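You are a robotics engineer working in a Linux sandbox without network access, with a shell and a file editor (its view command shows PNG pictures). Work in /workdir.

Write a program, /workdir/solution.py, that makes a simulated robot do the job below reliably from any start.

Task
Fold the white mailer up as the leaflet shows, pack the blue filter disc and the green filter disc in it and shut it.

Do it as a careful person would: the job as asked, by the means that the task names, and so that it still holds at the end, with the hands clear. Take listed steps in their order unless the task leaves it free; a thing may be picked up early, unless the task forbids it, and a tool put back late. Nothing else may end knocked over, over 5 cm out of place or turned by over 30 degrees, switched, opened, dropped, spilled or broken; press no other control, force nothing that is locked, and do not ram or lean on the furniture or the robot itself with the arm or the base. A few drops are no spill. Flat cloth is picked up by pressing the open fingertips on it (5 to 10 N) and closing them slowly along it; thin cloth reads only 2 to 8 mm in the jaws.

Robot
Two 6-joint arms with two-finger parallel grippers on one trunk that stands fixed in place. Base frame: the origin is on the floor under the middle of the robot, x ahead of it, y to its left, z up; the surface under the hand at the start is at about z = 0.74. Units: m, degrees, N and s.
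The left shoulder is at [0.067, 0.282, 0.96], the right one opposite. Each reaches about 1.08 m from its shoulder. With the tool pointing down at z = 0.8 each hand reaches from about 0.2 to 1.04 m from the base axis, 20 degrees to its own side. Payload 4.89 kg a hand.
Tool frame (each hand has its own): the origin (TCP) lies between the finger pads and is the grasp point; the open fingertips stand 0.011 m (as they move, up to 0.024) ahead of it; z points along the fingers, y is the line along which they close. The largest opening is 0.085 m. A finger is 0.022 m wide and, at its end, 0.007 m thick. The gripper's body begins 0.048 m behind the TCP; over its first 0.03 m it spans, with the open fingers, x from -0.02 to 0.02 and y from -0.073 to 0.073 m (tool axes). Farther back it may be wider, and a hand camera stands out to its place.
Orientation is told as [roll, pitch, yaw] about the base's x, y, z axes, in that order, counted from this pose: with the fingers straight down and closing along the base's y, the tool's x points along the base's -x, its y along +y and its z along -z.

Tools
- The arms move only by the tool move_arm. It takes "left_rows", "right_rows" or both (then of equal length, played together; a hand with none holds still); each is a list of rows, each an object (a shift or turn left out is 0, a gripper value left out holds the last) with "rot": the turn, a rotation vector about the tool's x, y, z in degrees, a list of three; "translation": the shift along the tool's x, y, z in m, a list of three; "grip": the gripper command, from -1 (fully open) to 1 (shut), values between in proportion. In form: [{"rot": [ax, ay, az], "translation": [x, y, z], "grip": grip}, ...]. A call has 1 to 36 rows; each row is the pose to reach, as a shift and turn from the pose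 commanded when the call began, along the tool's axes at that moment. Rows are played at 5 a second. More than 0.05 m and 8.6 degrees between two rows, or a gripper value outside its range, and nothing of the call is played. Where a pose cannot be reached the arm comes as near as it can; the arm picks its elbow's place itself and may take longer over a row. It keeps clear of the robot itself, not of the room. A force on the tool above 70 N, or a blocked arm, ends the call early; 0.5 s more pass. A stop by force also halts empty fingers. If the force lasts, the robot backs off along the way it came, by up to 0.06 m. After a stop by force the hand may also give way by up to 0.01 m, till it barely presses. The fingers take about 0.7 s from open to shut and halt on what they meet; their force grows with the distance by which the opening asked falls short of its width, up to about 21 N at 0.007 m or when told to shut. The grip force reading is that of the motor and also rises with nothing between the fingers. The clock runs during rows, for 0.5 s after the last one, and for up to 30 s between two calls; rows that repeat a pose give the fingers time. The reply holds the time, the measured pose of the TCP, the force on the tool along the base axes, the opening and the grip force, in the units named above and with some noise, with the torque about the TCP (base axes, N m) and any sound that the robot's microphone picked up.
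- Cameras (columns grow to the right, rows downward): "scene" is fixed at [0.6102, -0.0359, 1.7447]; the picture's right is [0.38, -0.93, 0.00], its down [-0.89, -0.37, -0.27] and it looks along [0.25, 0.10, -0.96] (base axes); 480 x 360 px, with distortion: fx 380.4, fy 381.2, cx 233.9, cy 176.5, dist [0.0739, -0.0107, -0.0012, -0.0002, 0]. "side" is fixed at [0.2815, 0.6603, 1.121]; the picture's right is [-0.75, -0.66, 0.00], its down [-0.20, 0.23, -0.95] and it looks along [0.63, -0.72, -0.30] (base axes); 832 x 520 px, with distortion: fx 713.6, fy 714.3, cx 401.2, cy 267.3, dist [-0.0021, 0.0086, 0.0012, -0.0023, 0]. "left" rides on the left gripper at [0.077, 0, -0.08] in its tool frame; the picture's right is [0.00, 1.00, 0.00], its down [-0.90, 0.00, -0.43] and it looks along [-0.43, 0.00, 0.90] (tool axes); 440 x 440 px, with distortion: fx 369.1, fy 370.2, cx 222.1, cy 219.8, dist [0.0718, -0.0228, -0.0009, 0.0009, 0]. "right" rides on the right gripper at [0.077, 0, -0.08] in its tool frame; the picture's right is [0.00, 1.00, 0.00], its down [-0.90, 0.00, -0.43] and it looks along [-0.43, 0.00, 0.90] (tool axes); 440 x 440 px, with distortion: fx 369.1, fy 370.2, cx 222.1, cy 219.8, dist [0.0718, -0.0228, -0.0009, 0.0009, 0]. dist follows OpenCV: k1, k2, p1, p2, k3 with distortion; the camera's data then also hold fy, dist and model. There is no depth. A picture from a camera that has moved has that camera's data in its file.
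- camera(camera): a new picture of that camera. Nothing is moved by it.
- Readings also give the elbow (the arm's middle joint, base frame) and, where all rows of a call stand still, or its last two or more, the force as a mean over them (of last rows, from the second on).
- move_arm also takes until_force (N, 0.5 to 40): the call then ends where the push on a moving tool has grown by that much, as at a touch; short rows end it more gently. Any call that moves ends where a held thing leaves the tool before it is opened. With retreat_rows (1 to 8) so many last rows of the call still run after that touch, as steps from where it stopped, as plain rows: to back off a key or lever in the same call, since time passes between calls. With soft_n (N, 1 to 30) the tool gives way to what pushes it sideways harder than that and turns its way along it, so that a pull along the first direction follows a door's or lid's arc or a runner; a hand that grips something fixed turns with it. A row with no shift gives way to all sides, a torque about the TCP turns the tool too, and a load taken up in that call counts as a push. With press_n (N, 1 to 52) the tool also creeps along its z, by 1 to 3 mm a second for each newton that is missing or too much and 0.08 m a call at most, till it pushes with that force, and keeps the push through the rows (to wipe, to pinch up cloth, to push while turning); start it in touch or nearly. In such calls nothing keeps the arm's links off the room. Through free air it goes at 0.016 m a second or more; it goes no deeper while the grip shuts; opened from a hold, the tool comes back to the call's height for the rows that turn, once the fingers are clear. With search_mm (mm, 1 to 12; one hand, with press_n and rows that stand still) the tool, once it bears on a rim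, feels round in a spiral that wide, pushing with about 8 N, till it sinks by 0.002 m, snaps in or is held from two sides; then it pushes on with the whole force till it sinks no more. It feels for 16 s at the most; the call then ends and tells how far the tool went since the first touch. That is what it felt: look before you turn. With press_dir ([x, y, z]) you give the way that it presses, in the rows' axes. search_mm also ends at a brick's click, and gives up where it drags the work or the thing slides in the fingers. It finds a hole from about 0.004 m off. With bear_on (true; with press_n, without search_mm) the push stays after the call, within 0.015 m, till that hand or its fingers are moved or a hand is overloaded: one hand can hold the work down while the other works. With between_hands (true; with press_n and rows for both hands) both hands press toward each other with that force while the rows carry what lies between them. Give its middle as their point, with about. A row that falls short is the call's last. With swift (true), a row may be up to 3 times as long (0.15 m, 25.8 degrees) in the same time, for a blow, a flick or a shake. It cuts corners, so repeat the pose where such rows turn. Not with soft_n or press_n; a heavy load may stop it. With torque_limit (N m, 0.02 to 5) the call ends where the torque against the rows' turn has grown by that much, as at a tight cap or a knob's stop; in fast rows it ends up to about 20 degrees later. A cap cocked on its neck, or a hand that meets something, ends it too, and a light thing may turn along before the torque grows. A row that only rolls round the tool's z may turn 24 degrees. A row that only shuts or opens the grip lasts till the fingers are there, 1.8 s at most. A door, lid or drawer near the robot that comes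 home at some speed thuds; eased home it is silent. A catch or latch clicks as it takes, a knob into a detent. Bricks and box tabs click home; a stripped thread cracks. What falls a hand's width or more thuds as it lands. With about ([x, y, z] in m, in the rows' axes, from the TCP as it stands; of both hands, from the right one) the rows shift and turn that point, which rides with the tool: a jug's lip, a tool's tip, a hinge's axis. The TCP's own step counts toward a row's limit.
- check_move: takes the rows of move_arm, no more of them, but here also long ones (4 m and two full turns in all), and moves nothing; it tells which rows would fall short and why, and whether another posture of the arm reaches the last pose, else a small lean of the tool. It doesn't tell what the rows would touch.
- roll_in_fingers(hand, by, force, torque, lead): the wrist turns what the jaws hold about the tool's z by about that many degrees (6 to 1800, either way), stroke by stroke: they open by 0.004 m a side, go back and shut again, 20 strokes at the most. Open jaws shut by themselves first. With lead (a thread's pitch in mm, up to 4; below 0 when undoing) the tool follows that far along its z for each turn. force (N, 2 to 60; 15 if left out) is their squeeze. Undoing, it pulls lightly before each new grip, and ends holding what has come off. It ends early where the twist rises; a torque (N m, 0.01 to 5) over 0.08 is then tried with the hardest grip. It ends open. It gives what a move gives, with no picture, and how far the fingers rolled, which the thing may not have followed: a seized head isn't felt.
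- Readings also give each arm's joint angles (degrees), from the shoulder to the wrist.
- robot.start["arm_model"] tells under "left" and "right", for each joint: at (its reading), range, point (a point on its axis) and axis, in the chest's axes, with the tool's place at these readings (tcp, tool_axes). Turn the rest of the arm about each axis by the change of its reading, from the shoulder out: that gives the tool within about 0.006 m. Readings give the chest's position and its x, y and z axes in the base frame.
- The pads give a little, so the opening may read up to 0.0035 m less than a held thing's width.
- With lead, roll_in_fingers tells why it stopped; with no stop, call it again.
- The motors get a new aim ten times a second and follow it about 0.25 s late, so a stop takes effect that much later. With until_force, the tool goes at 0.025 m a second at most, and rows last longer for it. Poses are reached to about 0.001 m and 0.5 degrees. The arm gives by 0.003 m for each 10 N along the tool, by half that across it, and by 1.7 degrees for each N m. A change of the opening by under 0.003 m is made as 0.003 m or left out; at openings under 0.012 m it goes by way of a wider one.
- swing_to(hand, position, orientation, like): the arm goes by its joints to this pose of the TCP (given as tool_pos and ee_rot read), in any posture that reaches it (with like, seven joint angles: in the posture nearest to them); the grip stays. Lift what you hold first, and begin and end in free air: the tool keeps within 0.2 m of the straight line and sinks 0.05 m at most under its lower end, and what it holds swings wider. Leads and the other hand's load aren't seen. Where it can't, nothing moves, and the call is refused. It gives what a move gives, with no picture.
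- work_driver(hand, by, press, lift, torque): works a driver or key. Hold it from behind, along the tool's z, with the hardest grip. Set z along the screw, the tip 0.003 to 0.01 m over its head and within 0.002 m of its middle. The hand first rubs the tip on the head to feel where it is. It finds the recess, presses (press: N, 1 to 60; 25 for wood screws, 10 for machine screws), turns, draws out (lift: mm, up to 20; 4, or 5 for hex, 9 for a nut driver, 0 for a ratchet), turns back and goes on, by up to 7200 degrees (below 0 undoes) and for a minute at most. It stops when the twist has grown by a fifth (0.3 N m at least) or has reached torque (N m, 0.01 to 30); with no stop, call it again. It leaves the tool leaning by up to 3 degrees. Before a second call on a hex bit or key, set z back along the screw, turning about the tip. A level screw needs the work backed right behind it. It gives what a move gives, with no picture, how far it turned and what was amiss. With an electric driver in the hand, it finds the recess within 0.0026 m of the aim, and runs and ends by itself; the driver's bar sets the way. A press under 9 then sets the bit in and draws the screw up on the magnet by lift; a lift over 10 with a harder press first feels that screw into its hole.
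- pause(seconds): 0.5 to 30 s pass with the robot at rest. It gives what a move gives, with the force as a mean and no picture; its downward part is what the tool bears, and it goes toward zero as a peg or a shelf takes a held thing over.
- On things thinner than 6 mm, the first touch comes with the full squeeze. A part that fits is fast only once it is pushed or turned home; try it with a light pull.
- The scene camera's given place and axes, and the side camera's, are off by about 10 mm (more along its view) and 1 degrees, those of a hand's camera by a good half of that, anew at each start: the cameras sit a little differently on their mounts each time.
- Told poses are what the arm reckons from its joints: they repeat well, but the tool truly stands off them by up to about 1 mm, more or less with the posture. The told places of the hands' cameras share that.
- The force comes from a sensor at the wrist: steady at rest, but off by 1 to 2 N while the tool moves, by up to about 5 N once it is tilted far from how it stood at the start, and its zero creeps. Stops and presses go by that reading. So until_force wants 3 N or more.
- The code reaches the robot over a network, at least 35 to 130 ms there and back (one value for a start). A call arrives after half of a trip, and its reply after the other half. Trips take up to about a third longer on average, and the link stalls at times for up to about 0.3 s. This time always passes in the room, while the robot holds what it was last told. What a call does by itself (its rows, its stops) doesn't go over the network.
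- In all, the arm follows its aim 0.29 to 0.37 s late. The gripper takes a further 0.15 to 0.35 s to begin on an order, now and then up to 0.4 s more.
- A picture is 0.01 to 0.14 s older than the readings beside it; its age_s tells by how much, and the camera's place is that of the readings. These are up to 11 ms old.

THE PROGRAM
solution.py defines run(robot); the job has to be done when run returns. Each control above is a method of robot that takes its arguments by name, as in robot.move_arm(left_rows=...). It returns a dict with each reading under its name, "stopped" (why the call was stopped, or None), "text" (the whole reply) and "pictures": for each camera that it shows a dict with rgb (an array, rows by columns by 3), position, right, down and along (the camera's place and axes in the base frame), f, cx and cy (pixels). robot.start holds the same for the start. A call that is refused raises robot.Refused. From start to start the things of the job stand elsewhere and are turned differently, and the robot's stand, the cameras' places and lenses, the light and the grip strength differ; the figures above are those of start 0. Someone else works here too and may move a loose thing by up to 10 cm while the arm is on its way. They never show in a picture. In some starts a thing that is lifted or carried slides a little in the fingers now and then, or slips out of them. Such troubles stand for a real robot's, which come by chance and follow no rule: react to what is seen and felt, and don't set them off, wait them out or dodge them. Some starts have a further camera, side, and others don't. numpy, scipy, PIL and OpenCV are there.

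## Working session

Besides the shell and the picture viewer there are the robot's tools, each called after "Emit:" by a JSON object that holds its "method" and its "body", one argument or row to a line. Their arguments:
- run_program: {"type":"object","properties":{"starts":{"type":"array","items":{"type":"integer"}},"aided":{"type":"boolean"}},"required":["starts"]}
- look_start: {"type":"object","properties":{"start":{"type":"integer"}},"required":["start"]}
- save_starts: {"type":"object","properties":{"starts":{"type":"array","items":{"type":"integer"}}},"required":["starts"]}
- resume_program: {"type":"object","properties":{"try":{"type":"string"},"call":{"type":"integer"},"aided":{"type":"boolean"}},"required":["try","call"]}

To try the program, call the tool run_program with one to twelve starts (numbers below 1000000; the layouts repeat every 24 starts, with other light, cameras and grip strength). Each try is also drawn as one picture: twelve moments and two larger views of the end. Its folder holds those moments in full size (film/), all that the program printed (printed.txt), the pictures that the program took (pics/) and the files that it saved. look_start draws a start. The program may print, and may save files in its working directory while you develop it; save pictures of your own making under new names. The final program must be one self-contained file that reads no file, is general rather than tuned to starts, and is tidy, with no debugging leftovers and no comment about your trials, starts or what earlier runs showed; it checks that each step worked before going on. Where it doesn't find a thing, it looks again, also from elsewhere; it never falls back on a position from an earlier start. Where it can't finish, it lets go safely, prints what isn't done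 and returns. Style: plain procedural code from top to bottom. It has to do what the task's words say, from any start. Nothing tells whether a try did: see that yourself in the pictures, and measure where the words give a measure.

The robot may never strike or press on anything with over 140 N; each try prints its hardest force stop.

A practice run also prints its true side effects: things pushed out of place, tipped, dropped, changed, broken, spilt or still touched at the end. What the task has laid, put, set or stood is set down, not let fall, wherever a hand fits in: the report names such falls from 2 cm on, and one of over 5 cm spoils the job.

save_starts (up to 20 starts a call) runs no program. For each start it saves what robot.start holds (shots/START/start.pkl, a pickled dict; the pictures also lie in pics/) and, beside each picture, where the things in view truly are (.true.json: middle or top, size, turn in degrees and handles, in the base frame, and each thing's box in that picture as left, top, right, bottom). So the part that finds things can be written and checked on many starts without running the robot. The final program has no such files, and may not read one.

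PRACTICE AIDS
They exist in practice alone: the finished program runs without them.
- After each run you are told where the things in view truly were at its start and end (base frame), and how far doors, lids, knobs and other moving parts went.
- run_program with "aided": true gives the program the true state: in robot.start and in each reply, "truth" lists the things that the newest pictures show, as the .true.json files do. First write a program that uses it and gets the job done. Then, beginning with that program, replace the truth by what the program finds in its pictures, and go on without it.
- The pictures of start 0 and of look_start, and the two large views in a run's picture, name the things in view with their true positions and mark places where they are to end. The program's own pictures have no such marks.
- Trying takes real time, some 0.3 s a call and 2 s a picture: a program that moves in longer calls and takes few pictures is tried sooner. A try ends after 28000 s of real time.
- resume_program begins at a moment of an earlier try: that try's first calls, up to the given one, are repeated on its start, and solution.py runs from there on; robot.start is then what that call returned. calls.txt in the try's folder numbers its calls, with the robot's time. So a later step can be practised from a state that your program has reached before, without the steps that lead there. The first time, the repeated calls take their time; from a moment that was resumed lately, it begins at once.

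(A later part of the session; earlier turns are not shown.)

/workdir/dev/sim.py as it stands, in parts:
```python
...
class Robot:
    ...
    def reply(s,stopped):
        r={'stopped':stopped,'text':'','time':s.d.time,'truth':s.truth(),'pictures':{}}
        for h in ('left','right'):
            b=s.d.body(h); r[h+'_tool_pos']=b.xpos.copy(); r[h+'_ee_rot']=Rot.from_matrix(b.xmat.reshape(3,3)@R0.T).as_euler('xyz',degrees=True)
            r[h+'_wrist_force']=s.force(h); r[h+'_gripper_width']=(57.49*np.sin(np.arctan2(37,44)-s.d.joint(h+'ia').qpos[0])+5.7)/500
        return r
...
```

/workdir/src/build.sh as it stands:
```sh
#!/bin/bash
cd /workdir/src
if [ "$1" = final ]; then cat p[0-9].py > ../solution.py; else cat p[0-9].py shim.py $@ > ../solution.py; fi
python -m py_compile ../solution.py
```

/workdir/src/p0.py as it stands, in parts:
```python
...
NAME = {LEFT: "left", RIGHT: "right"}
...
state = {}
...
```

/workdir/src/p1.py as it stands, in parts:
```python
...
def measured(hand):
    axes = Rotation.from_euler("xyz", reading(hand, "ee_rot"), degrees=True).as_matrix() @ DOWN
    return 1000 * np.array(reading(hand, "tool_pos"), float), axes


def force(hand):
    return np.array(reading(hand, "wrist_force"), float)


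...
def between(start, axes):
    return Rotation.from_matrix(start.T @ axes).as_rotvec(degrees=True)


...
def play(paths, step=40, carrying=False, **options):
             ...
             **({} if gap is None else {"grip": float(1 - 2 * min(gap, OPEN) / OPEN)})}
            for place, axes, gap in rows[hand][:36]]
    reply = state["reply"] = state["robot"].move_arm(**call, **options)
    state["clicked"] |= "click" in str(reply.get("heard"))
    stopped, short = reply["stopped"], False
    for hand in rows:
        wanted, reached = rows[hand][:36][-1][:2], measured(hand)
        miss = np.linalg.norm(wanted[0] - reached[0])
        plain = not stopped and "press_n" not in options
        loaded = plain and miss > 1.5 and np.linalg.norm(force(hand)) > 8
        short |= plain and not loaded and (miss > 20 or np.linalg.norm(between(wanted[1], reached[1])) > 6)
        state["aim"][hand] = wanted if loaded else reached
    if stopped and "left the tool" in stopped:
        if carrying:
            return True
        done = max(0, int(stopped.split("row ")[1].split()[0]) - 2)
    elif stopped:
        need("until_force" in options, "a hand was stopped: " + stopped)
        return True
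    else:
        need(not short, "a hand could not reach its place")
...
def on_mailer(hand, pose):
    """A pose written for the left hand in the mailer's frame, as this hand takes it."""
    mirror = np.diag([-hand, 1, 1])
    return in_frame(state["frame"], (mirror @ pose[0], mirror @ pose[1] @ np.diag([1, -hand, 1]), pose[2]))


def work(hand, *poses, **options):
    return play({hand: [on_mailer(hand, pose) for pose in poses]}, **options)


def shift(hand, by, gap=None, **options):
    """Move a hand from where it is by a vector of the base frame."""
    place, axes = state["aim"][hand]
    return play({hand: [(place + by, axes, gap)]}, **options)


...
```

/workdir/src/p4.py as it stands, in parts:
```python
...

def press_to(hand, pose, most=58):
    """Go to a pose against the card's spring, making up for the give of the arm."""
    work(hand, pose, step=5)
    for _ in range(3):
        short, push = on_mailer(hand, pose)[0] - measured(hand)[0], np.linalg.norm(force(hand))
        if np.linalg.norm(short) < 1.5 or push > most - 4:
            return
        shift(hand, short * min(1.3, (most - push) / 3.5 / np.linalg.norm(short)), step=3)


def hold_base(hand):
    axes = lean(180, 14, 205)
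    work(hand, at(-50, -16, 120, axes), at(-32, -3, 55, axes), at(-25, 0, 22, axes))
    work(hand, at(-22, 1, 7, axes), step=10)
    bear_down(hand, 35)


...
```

```bash
cd /workdir; for s in 1 3 14 20; do echo == $s; grep -E "press_to|^== [1-7]" runs/032_start$s/log.txt | cut -c1-170; done; grep -h -E "short|reach" runs/03[01]*/log.txt | cut -c1-260 | head; sed -n 80,90p runs/032_start20/log.txt | cut -c1-200
```

```text
== 1
== 1 [594.   68.1 -90.6] edge 570.5192456534589 off -1.6 0.6 0.4 t0 blue:912,409,9 t0 green:743,-300,9 t0
== 2 [596.1  69.4 -91.5] edge 570.5192456534589 off -0.9 0.6 0.5 t0 blue:912,409,9 t0 green:743,-300,9 t0
81 press_to:687 t137 L[-30 7 34] F[2 5 36] w0.0 |  BW=148 LBE=-22 RBE=-22  
82 press_to:692 t139 L[-30 4 28] F[0 2 37] w0.0 |  BW=154 LBE=-39 RBE=-39  
83 press_to:692 t140 L[-30 1 21] F[1 -1 31] w0.0 |  BW=162 LBE=-69 RBE=-69  
84 press_to:692 t141 L[-30 4 20] F[5 4 29] w0.0 |  LBE=-77 RBE=-78  
== 3 [593.2  70.9 -90.4] edge 570.5192456534589 off 0.9 0.8 0.4 t0 LBE=-37 RBE=-38 blue:912,409,9 t0 green:743,-300,9 t0
97 press_to:687 t167 L[46 2 36] F[-4 -11 27] w0.0 | off 0.6 7.4 -1.3 t0 FW=146 LFE=-17 RFE=-17  
98 press_to:692 t168 L[45 5 32] F[-2 -10 35] w0.0 |  FW=152 LFE=-30 RFE=-30  
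99 press_to:692 t170 L[46 7 27] F[-2 -4 35] w0.0 |  FW=159 LFE=-56 RFE=-56  
100 press_to:692 t171 L[45 7 23] F[1 4 34] w0.0 |  FW=163 LFE=-77 RFE=-77  
== 4 [600.2  69.3 -92.4] edge 570.5192456534589 off -0.7 0.4 0.6 t0 LBE=-37 LFE=-37 RBE=-38 RFE=-37 blue:912,409,9 t0 green:743,-300,9 t0
== 5 [601.   69.6 -92.1] edge 570.5192456534589 off -0.4 0.8 0.5 t0 LBE=86 LFE=87 RBE=-38 RFE=-37 blue:912,409,9 t0 green:743,-300,9 t0
== 6 [602.   69.  -92.2] edge 570.5192456534589 off -1.0 0.6 0.4 t0 LBE=86 LFE=87 RBE=85 RFE=87 blue:912,409,9 t0 green:743,-300,9 t0
== 7 [626.3 120.1 -90.4] edge 570.5192456534589 off -0.6 0.7 0.4 t0 LFE=89 LIW=84 LOW=90 LWT=95 RFE=89 RIW=85 ROW=90 RWT=94 blue:912,409,9 t0 green:743,-300,9 t0
== 10 [619.1 118.9 -91.2] edge 570.5192456534589 off -0.3 1.5 0.2 t0 BW=91 FW=89 LBE=90 LFE=89 LIW=86 LLW=91 LOW=90 LWT=93 L=91 ROW=90 RWT=93 TF=89 blue:-40,-1,12 t0 gree
== 3
== 1 [644.5  68.1 -89.4] edge 620.4192456534588 off -1.9 0.3 -0.2 t0 blue:989,325,9 t0 green:970,-323,9 t0
== 2 [646.   68.3 -90.2] edge 620.4192456534588 off -2.0 0.6 -0.0 t0 blue:989,325,9 t0 green:970,-323,9 t0
66 press_to:687 t119 L[-30 7 34] F[-0 4 36] w0.0 |  BW=148 LBE=-22 RBE=-22  
67 press_to:692 t120 L[-30 4 29] F[-0 3 36] w0.0 |  BW=154 LBE=-38 RBE=-38  
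68 press_to:692 t121 L[-30 1 21] F[-1 -4 36] w0.0 |  BW=162 LBE=-71 RBE=-71  
69 press_to:692 t122 L[-30 4 20] F[4 2 28] w0.0 |  LBE=-78 RBE=-78  
== 3 [643.   68.5 -89. ] edge 620.4192456534588 off -1.9 0.2 -0.1 t0 LBE=-38 RBE=-38 blue:989,325,9 t0 green:970,-323,9 t0
82 press_to:687 t148 L[45 2 37] F[-5 -12 24] w0.0 | off -1.8 6.6 -1.8 t0 FW=147 LFE=-19 RFE=-19  
83 press_to:692 t149 L[45 5 32] F[-6 -9 32] w0.0 |  FW=153 LFE=-33 RFE=-33  
84 press_to:692 t151 L[45 8 25] F[-5 -0 31] w0.0 |  FW=162 LFE=-66 RFE=-66  
85 press_to:692 t152 L[45 7 24] F[-3 6 29] w0.0 |  LFE=-78 RFE=-78  
== 4 [649.   68.4 -90.7] edge 620.4192456534588 off -2.0 0.6 -0.3 t0 LBE=-38 LFE=-37 RBE=-38 RFE=-37 blue:989,325,9 t0 green:970,-323,9 t0
== 5 [649.9  68.2 -90.5] edge 620.4192456534588 off -2.4 0.3 -0.1 t0 LBE=86 LFE=88 RBE=-38 RFE=-37 blue:989,325,9 t0 green:970,-323,9 t0
== 6 [650.7  68.4 -90.6] edge 620.4192456534588 off -2.2 0.2 -0.1 t0 LBE=86 LFE=88 RBE=84 RFE=86 blue:989,325,9 t0 green:970,-323,9 t0
== 14
== 1 [595.2  69.4 270. ] edge 570.2192456534588 off -0.6 0.3 -0.5 t0 blue:691,410,9 t0 green:667,-366,9 t0
== 2 [597.2  70.2 269. ] edge 570.2192456534588 off -0.1 0.4 -0.4 t0 blue:691,410,9 t0 green:667,-366,9 t0
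101 press_to:687 t162 L[-30 6 34] F[-1 4 37] w0.0 |  BW=148 LBE=-22 RBE=-22  
102 press_to:692 t163 L[-29 3 29] F[-1 -1 38] w0.0 |  BW=154 LBE=-38 RBE=-38  
103 press_to:692 t164 L[-29 1 20] F[-1 -4 36] w0.0 |  BW=162 LBE=-69 RBE=-69  
104 press_to:692 t165 L[-30 4 21] F[1 -1 38] w0.0 |  LBE=-76 RBE=-76  
== 3 [594.5  71.2 270.1] edge 570.2192456534588 off 0.8 0.3 -0.5 t0 LBE=-37 RBE=-37 blue:691,410,9 t0 green:667,-366,9 t0
117 press_to:687 t191 L[46 3 36] F[-1 -9 26] w0.0 | off 0.4 9.8 -2.9 t0 FW=146 LFE=-18 RFE=-18  
118 press_to:692 t193 L[46 6 32] F[-0 -6 36] w0.0 |  FW=152 LFE=-31 RFE=-31  
119 press_to:692 t194 L[46 8 27] F[3 2 35] w0.0 |  FW=160 LFE=-58 RFE=-58  
120 press_to:692 t195 L[45 7 23] F[5 7 31] w0.0 |  FW=163 LFE=-77 RFE=-77  
== 4 [603.6  70.  267.6] edge 570.2192456534588 off -0.5 0.4 -0.3 t0 LBE=-37 LFE=-37 RBE=-37 RFE=-37 blue:691,410,9 t0 green:667,-366,9 t0
== 5 [604.8  71.1 267.8] edge 570.2192456534588 off 0.1 0.3 -0.6 t0 LBE=85 LFE=87 RBE=-37 RFE=-37 blue:691,410,9 t0 green:667,-366,9 t0
== 6 [605.4  70.2 267.7] edge 570.2192456534588 off -0.6 0.6 -0.4 t0 LBE=85 LFE=87 RBE=86 RFE=86 blue:691,410,9 t0 green:667,-366,9 t0
== 7 [627.3 119.9 -89.6] edge 570.2192456534588 off 0.9 0.7 -0.4 t0 LFE=89 LIW=85 LOW=90 LWT=94 RFE=89 RIW=85 ROW=90 RWT=94 blue:691,410,9 t0 green:667,-366,9 t0
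== 10 [620.5 121.2 -88.9] edge 570.2192456534588 off 0.5 0.7 -0.4 t0 BW=91 FW=89 LBE=90 LFE=89 LIW=86 LLW=90 LOW=90 LWT=93 L=91 ROW=90 RWT=93 TF=88 blue:-41,-1,12 t0 gree
== 20
== 1 [695.5  70.3 -90.1] edge 670.5192456534589 off 0.7 -0.1 -0.1 t0 blue:871,410,9 t0 green:967,-303,9 t0
== 2 [697.6  69.9 -91. ] edge 670.5192456534589 off -0.1 -0.1 0.0 t0 blue:871,410,9 t0 green:967,-303,9 t0
91 press_to:687 t156 L[-30 5 34] F[1 4 34] w0.0 |  BW=148 LBE=-22 RBE=-22  
92 press_to:692 t158 L[-29 3 29] F[-0 -2 37] w0.0 |  BW=154 LBE=-38 RBE=-38  
93 press_to:692 t159 L[-29 0 21] F[1 -7 34] w0.0 |  BW=162 LBE=-67 RBE=-67  
94 press_to:692 t160 L[-30 5 21] F[-0 0 8] w0.0 |  LBE=-76 RBE=-77 ['stopped in row 1 (left hand): the force on the tool passed its limit at 70 N (the readings are from a
    press_to(LEFT, at(-30, 2, 19, steep))
  File "solution.py", line 692, in press_to
46 find_disc:420 t58 R[-113 -37 201] F[1 -0 0] w85.3 | off 0.8 1.0 -0.4 t0  ['right hand out of reach, approached as far as the arm can: row 2 (row 2: joint 3 at its end (1 is at the shoul'] 
    need(not short, "a hand could not reach its place")
<run_path>.Unfinished: a hand could not reach its place
63 find_disc:420 t86 L[47 196 192] F[0 0 -0] w85.2 | off -0.9 -0.2 -0.2 t0  ['left hand out of reach, approached as far as the arm can: row 2 (row 2: joint 3 at its end (1 is at the should'] 
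    need(not short, "a hand could not reach its place")
<run_path>.Unfinished: a hand could not reach its place
5 survey:382 t6 L[779 336 340] F[0 -0 0] w85.2 R[776 17 339] F[-0 0 -0] w85.2 |  ['right hand out of reach, approached as far as the arm can: row 10 (row 10: joint 3 at its end (1 is at the sho'] 
    need(not short, "a hand could not reach its place")
<run_path>.Unfinished: a hand could not reach its place
168 roll_side_wall:828 t315 L[-230 -98 74] F[2 2 1] w72.5 |  ["left hand out of reach, approached as far as the arm can: row 13 (row 13: the arm would meet the robot's body;"] 
65 raise_back_wall:731 t98 L[-45 65 190] F[-1 -0 -0] w0.0 |  BW=81 TF=3  
66 raise_back_wall:732 t102 L[-150 59 170] F[-1 -0 -0] w0.0 |  BW=34 L=1  
67 raise_back_wall:734 t103 R[25 -5 27] F[0 -1 -0] w0.0 |   
68 look:665 t106 L[-140 -9 235] F[0 1 -1] w85.2 R[140 -10 235] F[-0 -0 -0] w85.2 |   
   fit look:667 [695.5  70.3 -90.1] 164 0.23 err 0.1 0.7 0.07 0.0s
71 look:670 t108 L[-139 -4 221] F[0 0 -0] w0.0 R[141 -6 222] F[-0 -0 -0] w0.0 | off 0.7 -0.1 -0.1 t0  
== 1 [695.5  70.3 -90.1] edge 670.5192456534589 off 0.7 -0.1 -0.1 t0 blue:871,410,9 t0 green:967,-303,9 t0
72 raise_front_wall:740 t111 R[45 -15 110] F[0 -0 -0] w0.0 |   
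73 hold_flat_base:716 t113 R[25 -5 30] F[0 0 0] w0.0 |   
74 hold_flat_base:717 t115 R[25 -5 5] F[0 -1 -0] w0.0 |   
75 hold_flat_base:718 t117 R[25 -5 2] F[5 -9 30] w0.0 |   
```

```bash
cd /workdir; grep -h "disc" runs/032_start{1,2,3,5,14,20}/log.txt | grep "^   disc" | grep -v "None" | awk '{print $2,$3,$0}' | sed 's/.*disc \(blue\|green\) \([a-z]*\) .*err/\2/' | sort | awk '{k=$1; $1=""; gsub(/[\[\]]/,""); n[k]++; e=sqrt($1*$1+$2*$2); s[k]+=e; if(e>m[k])m[k]=e} END{for(k in n)print k,n[k],s[k]/n[k],m[k]}'; sed -n '/pack_disc\|pick_disc/,$p' runs/032_start5/log.txt | cut -c1-175 | tail -95
```

```text
left 29 1.73738 5.00899
scene 27 4.04205 7.66551
right 16 2.79645 4.66154
197 seat_side_wall:854 t363 L[-79 10 73] F[-0 1 0] w0.0 |   
198 seat_side_wall:855 t366 L[-79 10 68] F[-0 -7 38] w0.0 |  LIW=85 LWT=94  
199 seat_side_wall:856 t366 L[-79 10 74] F[-0 -0 -0] w0.0 |   
200 seat_side_wall:857 t370 L[-140 -10 235] F[0 0 -0] w85.2 |   
201 look:665 t371 L[-141 -10 235] F[-0 -0 0] w85.2 R[140 -10 235] F[-0 -0 -0] w85.2 |   
   fit look:667 [677.5 117.4 -90. ] 138 0.30 err -0.5 -0.9 -0.03 0.0s
204 look:670 t373 L[-143 -12 222] F[-0 0 0] w0.0 R[137 -12 221] F[1 -0 -0] w0.0 | off -0.9 0.5 0.0 t0  
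== 7 [677.5 117.4 -90. ] edge 620.5192456534589 off -0.9 0.5 0.0 t0 LFE=89 LIW=85 LOW=90 LWT=94 RFE=89 RIW=85 ROW=90 RWT=94 blue:901,411,9 t0 green:885,-300,9 t0
205 stand_by:438 t376 R[427 -37 281] F[-0 -1 0] w85.2 |   
206 pick_disc:480 t379 L[-292 164 170] F[0 -0 -0] w85.2 |   
   disc blue left [902.  410.3] err [ 1.  -0.7]
208 pick_disc:480 t380 L[-293 207 55] F[-0 -0 1] w85.2 |   
   disc blue left [901.2 410.2] err [ 0.2 -0.8]
210 pick_disc:487 t381 L[-293 224 26] F[-0 0 1] w85.2 |   
211 pick_disc:488 t383 L[-293 224 7] F[-0 -1 1] w85.2 |   
212 pick_disc:489 t385 L[-292 224 7] F[-0 -0 -0] w54.4 |   
213 pick_disc:490 t386 L[-293 224 23] F[-0 -0 0] w54.4 |  blue:901,410,25 t0  
214 carry:496 t391 L[-9 4 27] F[-0 0 0] w54.4 |  blue:-8,2,30 t1  
215 set_down:503 t393 L[-9 4 9] F[0 0 1] w54.4 |  blue:-8,3,12 t0 ['stopped in row 6 (left hand): the force on the tool changed by as much as was asked; the commanded pose now
216 set_down:507 t394 L[-9 4 10] F[0 0 0] w54.4 |   
217 set_down:508 t396 L[-9 4 11] F[0 0 1] w61.2 |   
218 pack_disc:888 t397 L[-9 0 34] F[-0 -0 0] w61.2 |   
219 push_disc_aside:900 t399 L[28 25 12] F[-0 -0 1] w0.0 |   
220 push_disc_aside:902 t401 L[-1 8 12] F[1 -0 1] w0.0 |  blue:-40,0,12 t0  
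221 push_disc_aside:903 t403 L[5 -22 100] F[0 -0 -0] w0.0 |   
222 look:665 t407 L[-140 -9 235] F[0 0 -1] w85.2 R[140 -11 234] F[0 0 0] w85.2 |   
   fit look:667 [677.5 117.7 -90. ] 130 0.31 err -0.5 -0.6 -0.04 0.0s
225 look:670 t409 L[-140 -10 222] F[0 0 -1] w0.0 R[140 -10 221] F[0 1 -0] w0.0 |   
226 stand_by:438 t412 L[-292 -37 280] F[-1 1 -0] w85.2 |   
227 pick_disc:480 t415 R[418 149 171] F[-1 0 -0] w85.2 |   
   disc green right [ 885.  -300.5] err [-0.  -0.5]
229 pick_disc:480 t417 R[418 190 55] F[1 0 0] w85.2 |   
   disc green right [ 884.4 -300.5] err [-0.6 -0.5]
231 pick_disc:487 t418 R[417 206 26] F[-0 -0 0] w85.2 |   
232 pick_disc:488 t419 R[419 208 8] F[1 1 0] w85.2 |   
233 pick_disc:489 t422 R[418 207 6] F[1 -0 1] w54.4 |   
234 pick_disc:490 t423 R[418 207 21] F[0 0 0] w54.4 |  green:885,-300,24 t0  
235 carry:496 t428 R[18 14 25] F[-1 0 1] w54.4 |  green:19,13,28 t0  
236 set_down:503 t430 R[19 15 9] F[0 1 2] w54.4 |  green:19,14,12 t0 ['stopped in row 5 (right hand): the force on the tool changed by as much as was asked; the commanded pose
237 set_down:507 t431 R[19 15 10] F[0 1 0] w54.4 |   
238 set_down:508 t433 R[19 14 12] F[0 1 0] w61.2 |   
239 pack_disc:888 t434 R[18 12 34] F[0 0 1] w61.2 |   
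240 pack:911 t435 R[5 -8 99] F[0 1 0] w61.2 |   
241 look:665 t439 L[-140 -10 235] F[-1 0 0] w85.2 R[141 -9 235] F[0 0 0] w85.2 |   
   fit look:667 [677.6 117.3 -90. ] 129 0.33 err -0.4 -1.0 -0.03 0.0s
244 look:670 t441 L[-140 -10 222] F[-1 -1 -0] w0.0 R[140 -9 222] F[0 0 -0] w0.0 |   
== 8 [677.6 117.3 -90. ] edge 620.5192456534589 off -1.0 0.4 0.0 t0 LFE=89 LIW=85 LOW=90 LWT=94 RFE=89 RIW=85 ROW=90 RWT=94 blue:-40,0,12 t0 green:19,14,12 t0
245 pinch_side_wall:920 t445 L[-81 -56 100] F[0 1 1] w36.0 |   
246 pinch_side_wall:921 t446 L[-79 2 43] F[1 -0 1] w36.0 |   
247 pinch_side_wall:922 t447 L[-80 2 44] F[-0 -0 0] w9.5 |   
248 pinch_side_wall:924 t448 L[-80 2 44] F[-0 -0 7] w9.5 |   
249 crease_wing:951 t454 R[111 112 116] F[4 -2 -2] w63.9 | off -0.6 1.7 0.1 t0  
250 crease_wing:952 t458 R[43 55 116] F[4 -2 -3] w63.9 |  RLW=139  
251 crease_wing:953 t462 R[43 50 116] F[3 -1 -2] w10.4 |  RLW=166  
252 crease_wing:954 t464 R[140 43 116] F[3 -2 -3] w63.9 |  L=-1 RLW=92  
253 crease_wing:955 t467 R[190 0 160] F[1 -1 -1] w63.9 |   
254 unpinch_side_wall:929 t468 L[-80 2 44] F[-1 2 8] w9.5 |   
255 unpinch_side_wall:930 t471 L[-80 2 44] F[0 -0 1] w20.4 |   
256 unpinch_side_wall:931 t473 L[-189 -90 139] F[0 -1 -0] w20.4 |   
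257 look:665 t477 L[-141 -10 235] F[-1 -1 -1] w85.2 R[140 -9 236] F[0 -0 -0] w85.2 |   
   fit look:667 [678.3 116.9 -89.9] 125 0.33 err -0.7 -1.1 0.11 0.0s
260 look:670 t479 L[-141 -11 222] F[-0 -1 -1] w0.0 R[140 -11 222] F[0 0 1] w0.0 | off -1.1 0.7 -0.1 t0  
== 9 [678.3 116.9 -89.9] edge 620.5192456534589 off -1.1 0.7 -0.1 t0 LFE=89 LIW=86 LOW=90 LWT=93 RFE=89 RIW=86 RLW=92 ROW=90 RWT=94 blue:-40,0,12 t0 green:20,14,12 t0
261 pinch_side_wall:920 t483 R[80 -56 101] F[1 1 0] w36.0 |   
262 pinch_side_wall:921 t484 R[79 2 43] F[1 1 0] w36.0 |   
263 pinch_side_wall:922 t485 R[81 1 43] F[1 1 0] w9.5 | off 0.1 -0.6 0.0 t0  
264 pinch_side_wall:924 t486 R[80 1 43] F[1 1 4] w9.5 |   
265 crease_flap:963 t492 L[-130 59 227] F[2 -1 -1] w50.0 |   
266 crease_flap:964 t494 L[-45 58 204] F[3 -1 -1] w50.0 |   
267 crease_flap:965 t495 L[-45 58 204] F[3 -1 -1] w10.0 |  TF=1  
268 crease_flap:966 t500 L[-45 24 141] F[3 -3 0] w10.4 | off -0.4 0.5 -0.3 t0 LLW=-15 TF=124  
269 crease_flap:967 t502 L[-45 22 183] F[2 -1 -2] w10.4 |  LLW=-2 TF=56  
270 crease_flap:968 t503 L[-45 22 183] F[2 -1 -2] w40.5 |   
271 crease_flap:969 t505 L[-140 22 209] F[3 -0 -2] w40.5 |   
272 crease_wing:951 t508 L[-112 112 115] F[3 -1 -1] w64.4 |   
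273 crease_wing:952 t512 L[-44 56 116] F[0 -2 -1] w64.4 |  LLW=141  
274 crease_wing:953 t515 L[-42 51 116] F[2 -1 -1] w11.6 |  LLW=166  
275 crease_wing:954 t517 L[-140 44 116] F[3 -1 -1] w64.4 |  LLW=89  
276 crease_wing:955 t520 L[-190 0 160] F[0 1 -0] w64.4 |   
277 shut_lid:988 t524 L[-10 66 197] F[-1 1 -0] w39.6 |   
278 shut_lid:990 t526 L[-11 54 162] F[-0 0 2] w39.6 |  L=1 TF=74  
279 shut_lid:991 t529 L[-10 9 125] F[-2 2 1] w40.5 |  BW=91 L=22 TF=117  
280 unpinch_side_wall:929 t530 R[80 1 43] F[2 1 3] w9.5 |   
281 unpinch_side_wall:930 t532 R[80 1 42] F[1 0 0] w20.4 |   
282 unpinch_side_wall:931 t534 R[190 -90 139] F[0 1 -0] w20.4 |   
283 shut_lid:993 t540 L[-10 -22 81] F[-0 -0 3] w40.5 | off -0.0 -0.6 -0.2 t0 L=65  
284 shut_lid:994 t541 L[-10 -30 86] F[0 0 2] w39.6 | off -0.0 -3.0 0.0 t0 L=73 TF=103 blue:-41,0,11 t0 green:19,14,11 t0 ['stopped in row 6 (left hand): the held thing left th
285 shut_lid:994 t544 L[-10 -35 70] F[-0 1 2] w39.6 |  L=91 TF=88  
286 shut_lid:995 t545 L[-10 -35 99] F[-1 1 -1] w39.6 |   
287 shut_lid:996 t546 L[-10 -36 159] F[1 0 0] w39.6 |   
288 look:665 t549 L[-140 -11 235] F[0 0 0] w85.2 R[140 -11 236] F[1 -0 -1] w85.2 |   
   fit look:667 [674.2 116.4 -90. ] 138 0.32 err -0.8 -0.9 -0.02 0.0s
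291 look:670 t552 L[-140 -7 222] F[-0 0 -0] w0.0 R[140 -6 223] F[0 -1 0] w0.0 | off -0.9 0.8 0.0 t0  
292 stand_by:438 t555 L[-294 -33 280] F[0 0 -0] w85.2 R[427 -34 279] F[0 0 0] w85.2 |   
== 10 [674.2 116.4 -90. ] edge 620.5192456534589 off -0.8 1.0 0.0 t0 BW=91 FW=89 LBE=90 LFE=89 LIW=87 LLW=89 LOW=90 LWT=92 L=91 ROW=90 RWT=93 TF=88 blue:-40,0,12 t0 green:20,1
```

```bash
cd /workdir; python - <<'E'
import re
p=open('src/p1.py').read()
old='''        plain = not stopped and "press_n" not in options
        loaded = plain and miss > 1.5 and np.linalg.norm(force(hand)) > 8
        short |= plain and not loaded and (miss > 20 or np.linalg.norm(between(wanted[1], reached[1])) > 6)
        state["aim"][hand] = wanted if loaded else reached
'''
new='''        loaded = not stopped and "press_n" not in options and miss > 1.5 and np.linalg.norm(force(hand)) > 8
        short |= NAME[hand] + " hand out of reach" in reply["text"] and miss > 10
        state["aim"][hand] = wanted if loaded else reached
'''
assert old in p
open('src/p1.py','w').write(p.replace(old,new))
p=open('src/p4.py').read()
old=p[p.index('def press_to'):p.index('def hold_base')]
new='''def press_to(hand, pose):
    """Go to a pose against the card's spring, making up for the give of the arm."""
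    work(hand, pose, step=5)
    for _ in range(3):
        short = on_mailer(hand, pose)[0] - measured(hand)[0]
        length = np.linalg.norm(short)
        if length < 3 or shift(hand, short * min(1.3, 6.5 / length), step=3, until_force=20):
            return


'''
open('src/p4.py','w').write(p.replace(old,new))
E
grep -h "out of reach" runs/0*/log.txt | sed 's/.*\[/[/' | cut -c1-60 | sort | uniq -c | sort -rn | head; grep -n "reach\|def move_arm" -n dev/sim.py | head -20; cat dev/ov.py; sed -n '/^PAN/,/^}/p' dev/sim.py | head -50; grep -n "PAN" dev/sim.py
```

```text
      8 ['left hand out of reach, approached as far as the arm can: 
      2 ['right hand out of reach, approached as far as the arm can:
      2 ["left hand out of reach, approached as far as the arm can: 
146:    def move_arm(s,left_rows=None,right_rows=None,until_force=None,press_n=None,bear_on=None,press_dir=None,**kw):
"""overlay helpers on run pictures"""
import glob,json,pickle,sys
for f in sorted(glob.glob('/workdir/src/p[0-9].py')): exec(open(f).read())
from PIL import Image
np.set_printoptions(precision=1,suppress=True,linewidth=200)
class Fake:
    def camera(s,camera): return {'pictures':{camera:s.pic}}
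def load_state(run,k=-1):
    F=sorted(glob.glob(f'/workdir/runs/{run}/state_*.pkl'),key=lambda f:int(f.split('_')[-1][:-4])); state.update(pickle.load(open(F[k],'rb'))); state['robot']=Fake()
def pic(run,name):
    d=json.load(open(f'/workdir/runs/{run}/pics/{name}.json')); d['rgb']=np.array(Image.open(f'/workdir/runs/{run}/pics/{name}.png').convert('RGB'))
    state['robot'].pic=d; p=snap(name.split('_')[1]); p['raw']=d['rgb']; return p
def draw(p,shape=None,frame=None,reach=4,k=1.0,lines=()):
    im=cv2.resize(p['raw'][...,::-1],None,fx=k,fy=k,interpolation=cv2.INTER_CUBIC).copy()
    def P(q): return tuple(np.int32((q+.5)*k-.5))
    if shape is not None:
        pts,pix,ac=find_outline(p,shape,frame,reach)
        for z in (0,shape['height']):
            for q in project(p,to_base(shape['points']+z*Z,frame)): cv2.circle(im,P(q),0,(255,0,0),-1)
        for q in pix: cv2.circle(im,P(q),1,(0,0,255),-1)
    for L in lines:
        for q in project(p,L): cv2.circle(im,P(q),0,(0,255,0),-1)
    return im
def out(ims,cols=3,path='/workdir/pics/a.png'):
    h=max(i.shape[0] for i in ims); w=max(i.shape[1] for i in ims)
    ims=[cv2.copyMakeBorder(i,0,h-i.shape[0],0,w-i.shape[1],0) for i in ims]; ims+=[ims[0]*0]*(-len(ims)%cols)
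    cv2.imwrite(path,np.vstack([np.hstack(ims[i:i+cols]) for i in range(0,len(ims),cols)]))
PAN={'base':(None,None,None,rect(-83.2,83.2,-51.5,51.5),0),
 'front wall':('base',(0,-51.5),(-1,0,0),rect(-80,80,-113,-51.5),160),
 'back wall':('base',(0,51.5),(1,0,0),rect(-80,80,51.5,114.5),160),
 'lid':('back wall',(0,114.5),(1,0,0),rect(-72,72,114.5,214.1),144),
 'tuck flap':('lid',(0,214.1),(1,0,0),[(-67,214.1),(67,214.1),(67,250),(62,263),(48,270),(-48,270),(-62,263),(-67,250)],134)}
for n,s in (('left',-1),('right',1)):
    PAN[n+' front ear']=('front wall',(80*s,-83),(0,-s,0),[(s*x,-y) for x,y in EAR],57)
    PAN[n+' back ear']=('back wall',(80*s,83),(0,-s,0),mx(EAR,s),57)
    PAN[n+' outer wall']=('base',(83.2*s,0),(0,-s,0),mx(rect(83.2,146.3,-52.5,52.5),s),103)
    PAN[n+' wall top']=(n+' outer wall',(146.3*s,0),(0,-s,0),mx(rect(146.3,153,-48.3,48.3),s),103)
    PAN[n+' inner wall']=(n+' wall top',(153*s,0),(0,-s,0),mx([(153,-48.3),(211.5,-45.2),(211.5,45.2),(153,48.3)],s),97)
    PAN[n+' lid wing']=('lid',(72*s,162),(0,-s,0),mx(WING,s),91)
def vs(P): return ' '.join('%.5f'%(v/1000) for p in P for v in p)
def build(o,yaw,edge,discs,mu_pad,mu_tab,mu_card):
    assets=[]
    def mesh(name,P): assets.append(f'<mesh name="{name}" vertex="{vs(P)}"/>'); return name
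    def panel(n):
        par,h,ax,poly,w=PAN[n]; h=h or (0,0); ph=(PAN[par][1] or (0,0)) if par else (0,0)
        k=n.replace(' ','_'); mesh(k,[(x-h[0],y-h[1],z) for x,y in poly for z in (-1.5,1.5)])
        g=f'<geom class="card" name="{k}" type="mesh" mesh="{k}"/>'
        if 'inner' in n:
            s=np.sign(h[0]); g+=f'<geom class="card" name="{k}_tab" type="box" pos="{s*.0597} 0 0" size=".0013 .0095 .0015"/>'
        kids=''.join(panel(c) for c in PAN if PAN[c][0]==n)
        if par is None:
            q=Rot.from_euler('z',yaw,degrees=True).as_quat()
            return f'<body name="base" pos="{o[0]} {o[1]} {TZ+.0015}" quat="{q[3]} 0 0 {q[2]}"><joint name="free" type="free" armature="0.002" damping="0.0005"/>{g}{kids}</body>'
        return f'<body name="{k}" pos="{(h[0]-ph[0])/1000} {(h[1]-ph[1])/1000} 0"><joint name="{k}" axis="{ax[0]} {ax[1]} {ax[2]}" range="-170 170" frictionloss="{w*1e-4}" solreffriction="0.004 1" solimpfriction="0.999 0.9999 0.001" armature="0.0002" damping="{w*5e-5}" stiffness="0.3"/>{g}{kids}</body>'
    hands=acts=eqs=''
    pad=[(x,y,z) for x in (-11,11) for y,z in ((0,0),(0,37.5),(3.5,37.5),(5.3,37),(6.5,35.8),(7,34),(7.5,0))]
    for s,sn in ((1,'a'),(-1,'b')):
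        mesh('pad'+sn,[(x,s*(y-7.5),z+7) for x,y,z in pad])
        mesh('fol'+sn,[(x,s*y,z) for x in (-13.5,13.5) for y,z in ((-5,-4),(-5,7),(0.5,13),(4,13),(22,-3),(22,-10),(16,-11))])
        mesh('inn'+sn,[(x,s*y,z) for x in (-19.5,19.5) for y,z in ((-4,3),(4,-3),(41,41),(33,47))])
        mesh('drv'+sn,[(x,s*y,z) for x in (-11,11) for y,z in ((0,-5),(0,5),(36,-8),(37,1))])
        mesh('cpl'+sn,[(x,s*y,z) for x in (-6,6) for y,z in ((26,-5),(38,-5),(42,15),(43,43),(33,45))])
    for i,h in enumerate(('left','right')):
        c=f'class="hand" contype="{2<<i}" conaffinity="{1|(4>>i)}"'; f=''
        for s,sn in ((1,'a'),(-1,'b')):
            J=f'axis="{s} 0 0" armature="0.01" damping="0.2"'
            f+=f'''<body pos="0 {s*.0306} -.0835" gravcomp="1"><joint name="{h}d{sn}" {J}/><geom {c} name="{h}drv{sn}" type="mesh" mesh="drv{sn}"/><geom {c} name="{h}cpl{sn}" type="mesh" mesh="cpl{sn}"/></body>
            <body pos="0 {s*.0132} -.0775" gravcomp="1"><joint name="{h}i{sn}" {J} range="-10 {np.degrees(alpha(0))}" solreflimit="0.002 1" solimplimit="0.999 0.9999 0.001"/><geom {c} name="{h}inn{sn}" type="mesh" mesh="inn{sn}"/>
            <body pos="0 {s*.037} .044" gravcomp="1"><joint name="{h}f{sn}" {J}/><geom {c} name="{h}fol{sn}" type="mesh" mesh="fol{sn}"/><geom {c} name="{h}pad{sn}" type="mesh" mesh="pad{sn}" friction="{mu_pad}"/></body></body>'''
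            E='solref="0.002 1" solimp="0.999 0.9999 0.001"'
            eqs+=f'<joint joint1="{h}d{sn}" joint2="{h}i{sn}" {E}/><joint joint1="{h}f{sn}" joint2="{h}i{sn}" polycoef="0 -1 0 0 0" {E}/>'
        eqs+=f'<joint joint1="{h}ib" joint2="{h}ia" {E}/>'
        hands+=f'''<body name="{h}T" mocap="true"><site name="{h}T"/></body><body name="{h}" gravcomp="1" pos=".6 {.3-.6*i} 1.05" quat="0 0 1 0"><joint name="{h}" type="free"/><site name="{h}"/>
        <inertial pos="0 0 0" mass="1.5" diaginertia=".008 .008 .008"/>
        <geom {c} name="{h}palm" type="box" pos="0 0 -.078" size=".015 .038 .013"/><geom {c} name="{h}body" type="cylinder" pos="0 0 -.116" size=".0375 .026"/>
        <geom {c} name="{h}wrist" type="cylinder" pos="0 0 -.22" size=".041 .08"/><geom {c} name="{h}cam" type="box" pos=".083 0 -.088" euler="0 -25 0" size=".014 .014 .014"/>
        <geom {c} name="{h}stalk" type="capsule" fromto=".035 0 -.125 .078 0 -.1" size=".005"/><geom {c} name="{h}box" type="box" pos="-.047 0 -.09" size=".011 .016 .02"/>{f}</body>'''
10:PAN={'base':(None,None,None,rect(-83.2,83.2,-51.5,51.5),0),
16:    PAN[n+' front ear']=('front wall',(80*s,-83),(0,-s,0),[(s*x,-y) for x,y in EAR],57)
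17:    PAN[n+' back ear']=('back wall',(80*s,83),(0,-s,0),mx(EAR,s),57)
18:    PAN[n+' outer wall']=('base',(83.2*s,0),(0,-s,0),mx(rect(83.2,146.3,-52.5,52.5),s),103)
19:    PAN[n+' wall top']=(n+' outer wall',(146.3*s,0),(0,-s,0),mx(rect(146.3,153,-48.3,48.3),s),103)
20:    PAN[n+' inner wall']=(n+' wall top',(153*s,0),(0,-s,0),mx([(153,-48.3),(211.5,-45.2),(211.5,45.2),(153,48.3)],s),97)
21:    PAN[n+' lid wing']=('lid',(72*s,162),(0,-s,0),mx(WING,s),91)
27:        par,h,ax,poly,w=PAN[n]; h=h or (0,0); ph=(PAN[par][1] or (0,0)) if par else (0,0)
32:        kids=''.join(panel(c) for c in PAN if PAN[c][0]==n)
75:        s.names=[n for n in PAN if n!='base']; s.j=np.array([m.joint(n.replace(' ','_')).id for n in s.names]); s.qa=m.jnt_qposadr[s.j]
76:        s.My=np.array([PAN[n][4] for n in s.names])*1e-3*stiff; s.deep=np.zeros(len(s.j)); s.rest=np.zeros(len(s.j)); s.keep=keep; s.lock=lock; s.locked={}
```

```bash
cd /workdir; grep -E " (blue|green):" runs/0{29,30,31,32}_start*/log.txt | grep -v -E "==|carry|pick_disc|set_down|push_disc|shut_lid|draw_box" | cut -c1-220 | head -20; cat runs/032_start5/printed.txt | head; ls runs/032_start5 runs/032_start5/pics | head -70 | tr '\n' ' '
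```

```text
runs/030_start14/log.txt:2 survey:382 t2 L[688 9 340] F[0 0 0] w85.3 R[688 -291 340] F[-0 0 0] w85.3 |  blue:676,78,9 t0 green:667,-366,9 t0  
runs/030_start14/log.txt:26 clear_disc:569 t34 L[561 111 29] F[-1 -1 0] w54.2 | off 0.3 -0.2 -0.1 t0  blue:692,410,32 t0  
runs/030_start20/log.txt:2 survey:382 t2 L[719 117 340] F[0 -0 -1] w85.2 R[719 -182 340] F[-0 -0 -0] w85.2 |  blue:878,249,9 t0 green:967,-303,9 t0  
runs/030_start20/log.txt:26 clear_disc:569 t37 L[371 64 25] F[-0 -0 -0] w0.0 | off -0.6 -0.3 -0.0 t0  blue:878,259,9 t0 ['stopped in row 4 (left hand): the held thing left the tool; the commanded pose is now the measured
runs/030_start20/log.txt:44 clear_disc:569 t61 L[436 79 29] F[-0 0 -0] w54.9 | off -0.6 -0.3 -0.0 t0  blue:871,410,31 t0  
runs/030_start21/log.txt:2 survey:382 t3 L[697 327 340] F[0 -0 0] w85.2 R[696 27 341] F[0 0 -0] w85.2 |  blue:727,363,9 t0 green:869,-76,9 t0  
runs/031_start0/log.txt:2 survey:401 t3 L[708 180 340] F[-0 -0 0] w85.2 R[708 -120 340] F[0 -0 -0] w85.2 |  blue:798,322,9 t0 green:983,-280,9 t0  
runs/031_start0/log.txt:210 pack_disc:879 t388 R[15 8 34] F[-1 1 -1] w61.6 |  blue:-46,9,12 t0  
runs/031_start0/log.txt:220 crease_wing:943 t411 R[43 56 116] F[5 -1 1] w65.2 | off 0.4 -1.7 0.1 t1 L=-1 RLW=141 green:19,14,13 t1  
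runs/031_start0/log.txt:237 crease_flap:957 t449 L[-45 23 142] F[1 0 3] w9.6 | off -0.8 0.4 -0.4 t0 LLW=-15 TF=123 blue:-46,8,12 t0  
runs/031_start0/log.txt:251 unpinch_side_wall:922 t486 R[190 -90 137] F[-1 2 -1] w19.6 | off -1.2 -6.7 0.5 t0 L=16 TF=124 blue:-46,8,12 t0 green:18,15,12 t0  
runs/031_start12/log.txt:2 survey:401 t2 L[702 24 341] F[-0 -0 -0] w85.2 R[702 -276 340] F[0 0 1] w85.2 |  blue:806,147,9 t0 green:978,-349,9 t0  
runs/031_start12/log.txt:215 crease_wing:943 t409 R[43 56 116] F[-0 -1 0] w64.4 | off 0.4 -1.3 -0.2 t1 L=-1 RLW=141 blue:-43,3,12 t1  
runs/031_start12/log.txt:237 crease_wing:943 t461 L[-43 55 117] F[-5 -4 -1] w64.8 | off -0.3 -2.0 0.0 t1 LLW=141 blue:-43,2,13 t1  
runs/031_start14/log.txt:2 survey:401 t2 L[688 9 340] F[0 0 0] w85.3 R[688 -291 340] F[0 0 0] w85.3 |  blue:676,78,9 t0 green:667,-366,9 t0  
runs/031_start20/log.txt:2 survey:401 t2 L[719 117 340] F[0 -0 -1] w85.2 R[719 -183 340] F[-1 0 0] w85.2 |  blue:878,249,9 t0 green:967,-303,9 t0  
runs/031_start20/log.txt:253 crease_wing:943 t490 L[-43 56 116] F[-3 -2 1] w64.8 | off -0.2 -4.9 0.5 t0 LLW=146 blue:-42,0,12 t0 green:16,16,12 t0  
runs/032_start1/log.txt:2 survey:402 t2 L[692 153 340] F[0 -0 0] w85.2 R[692 -147 340] F[-0 0 -0] w85.2 |  blue:914,296,9 t0 green:743,-300,9 t0  
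runs/032_start1/log.txt:235 pinch_side_wall:922 t435 L[-80 2 44] F[0 -0 1] w9.6 | off 1.0 0.3 0.2 t0 blue:-40,0,12 t0 green:20,17,12 t0  
runs/032_start1/log.txt:256 crease_flap:966 t488 L[-45 24 142] F[1 0 2] w9.9 | off -0.3 3.1 -1.2 t0 LLW=-11 L=2 TF=120 blue:-39,0,12 t0 green:21,17,12 t0  
runs/032_start5: calls.txt film film.png log.txt pics printed.txt solution.py state_100.pkl state_116.pkl state_131.pkl state_146.pkl state_204.pkl state_244.pkl state_260.pkl state_293.pkl state_56.pkl state_71.pkl state_83.pkl  runs/032_start5/pics: 000_left.json 000_left.png 000_right.json 000_right.png 000_scene.json 000_scene.png 000_side.json 000_side.png 001_scene.json 001_scene.png 003_left.json 003_left.png 004_right.json 004_right.png 007_left.json 007_left.png 008_right.json 008_right.png 010_left.json 010_left.png 011_right.json 011_right.png 014_left.json 014_left.png 015_right.json 015_right.png 017_scene.json 017_scene.png 029_left.json 029_left.png 031_left.json 031_left.png 048_scene.json 048_scene.png 049_left.json 049_left.png 050_right.json 050_right.png 054_scene.json 054_scene.png 055_left.json 055_left.png 056_right.json 056_right.png 059_scene.json 059_scene.png 060_left.json 060_left.png 061_right.json 
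```

```bash
cd /workdir; src/build.sh && echo ok
```

```text
ok
```

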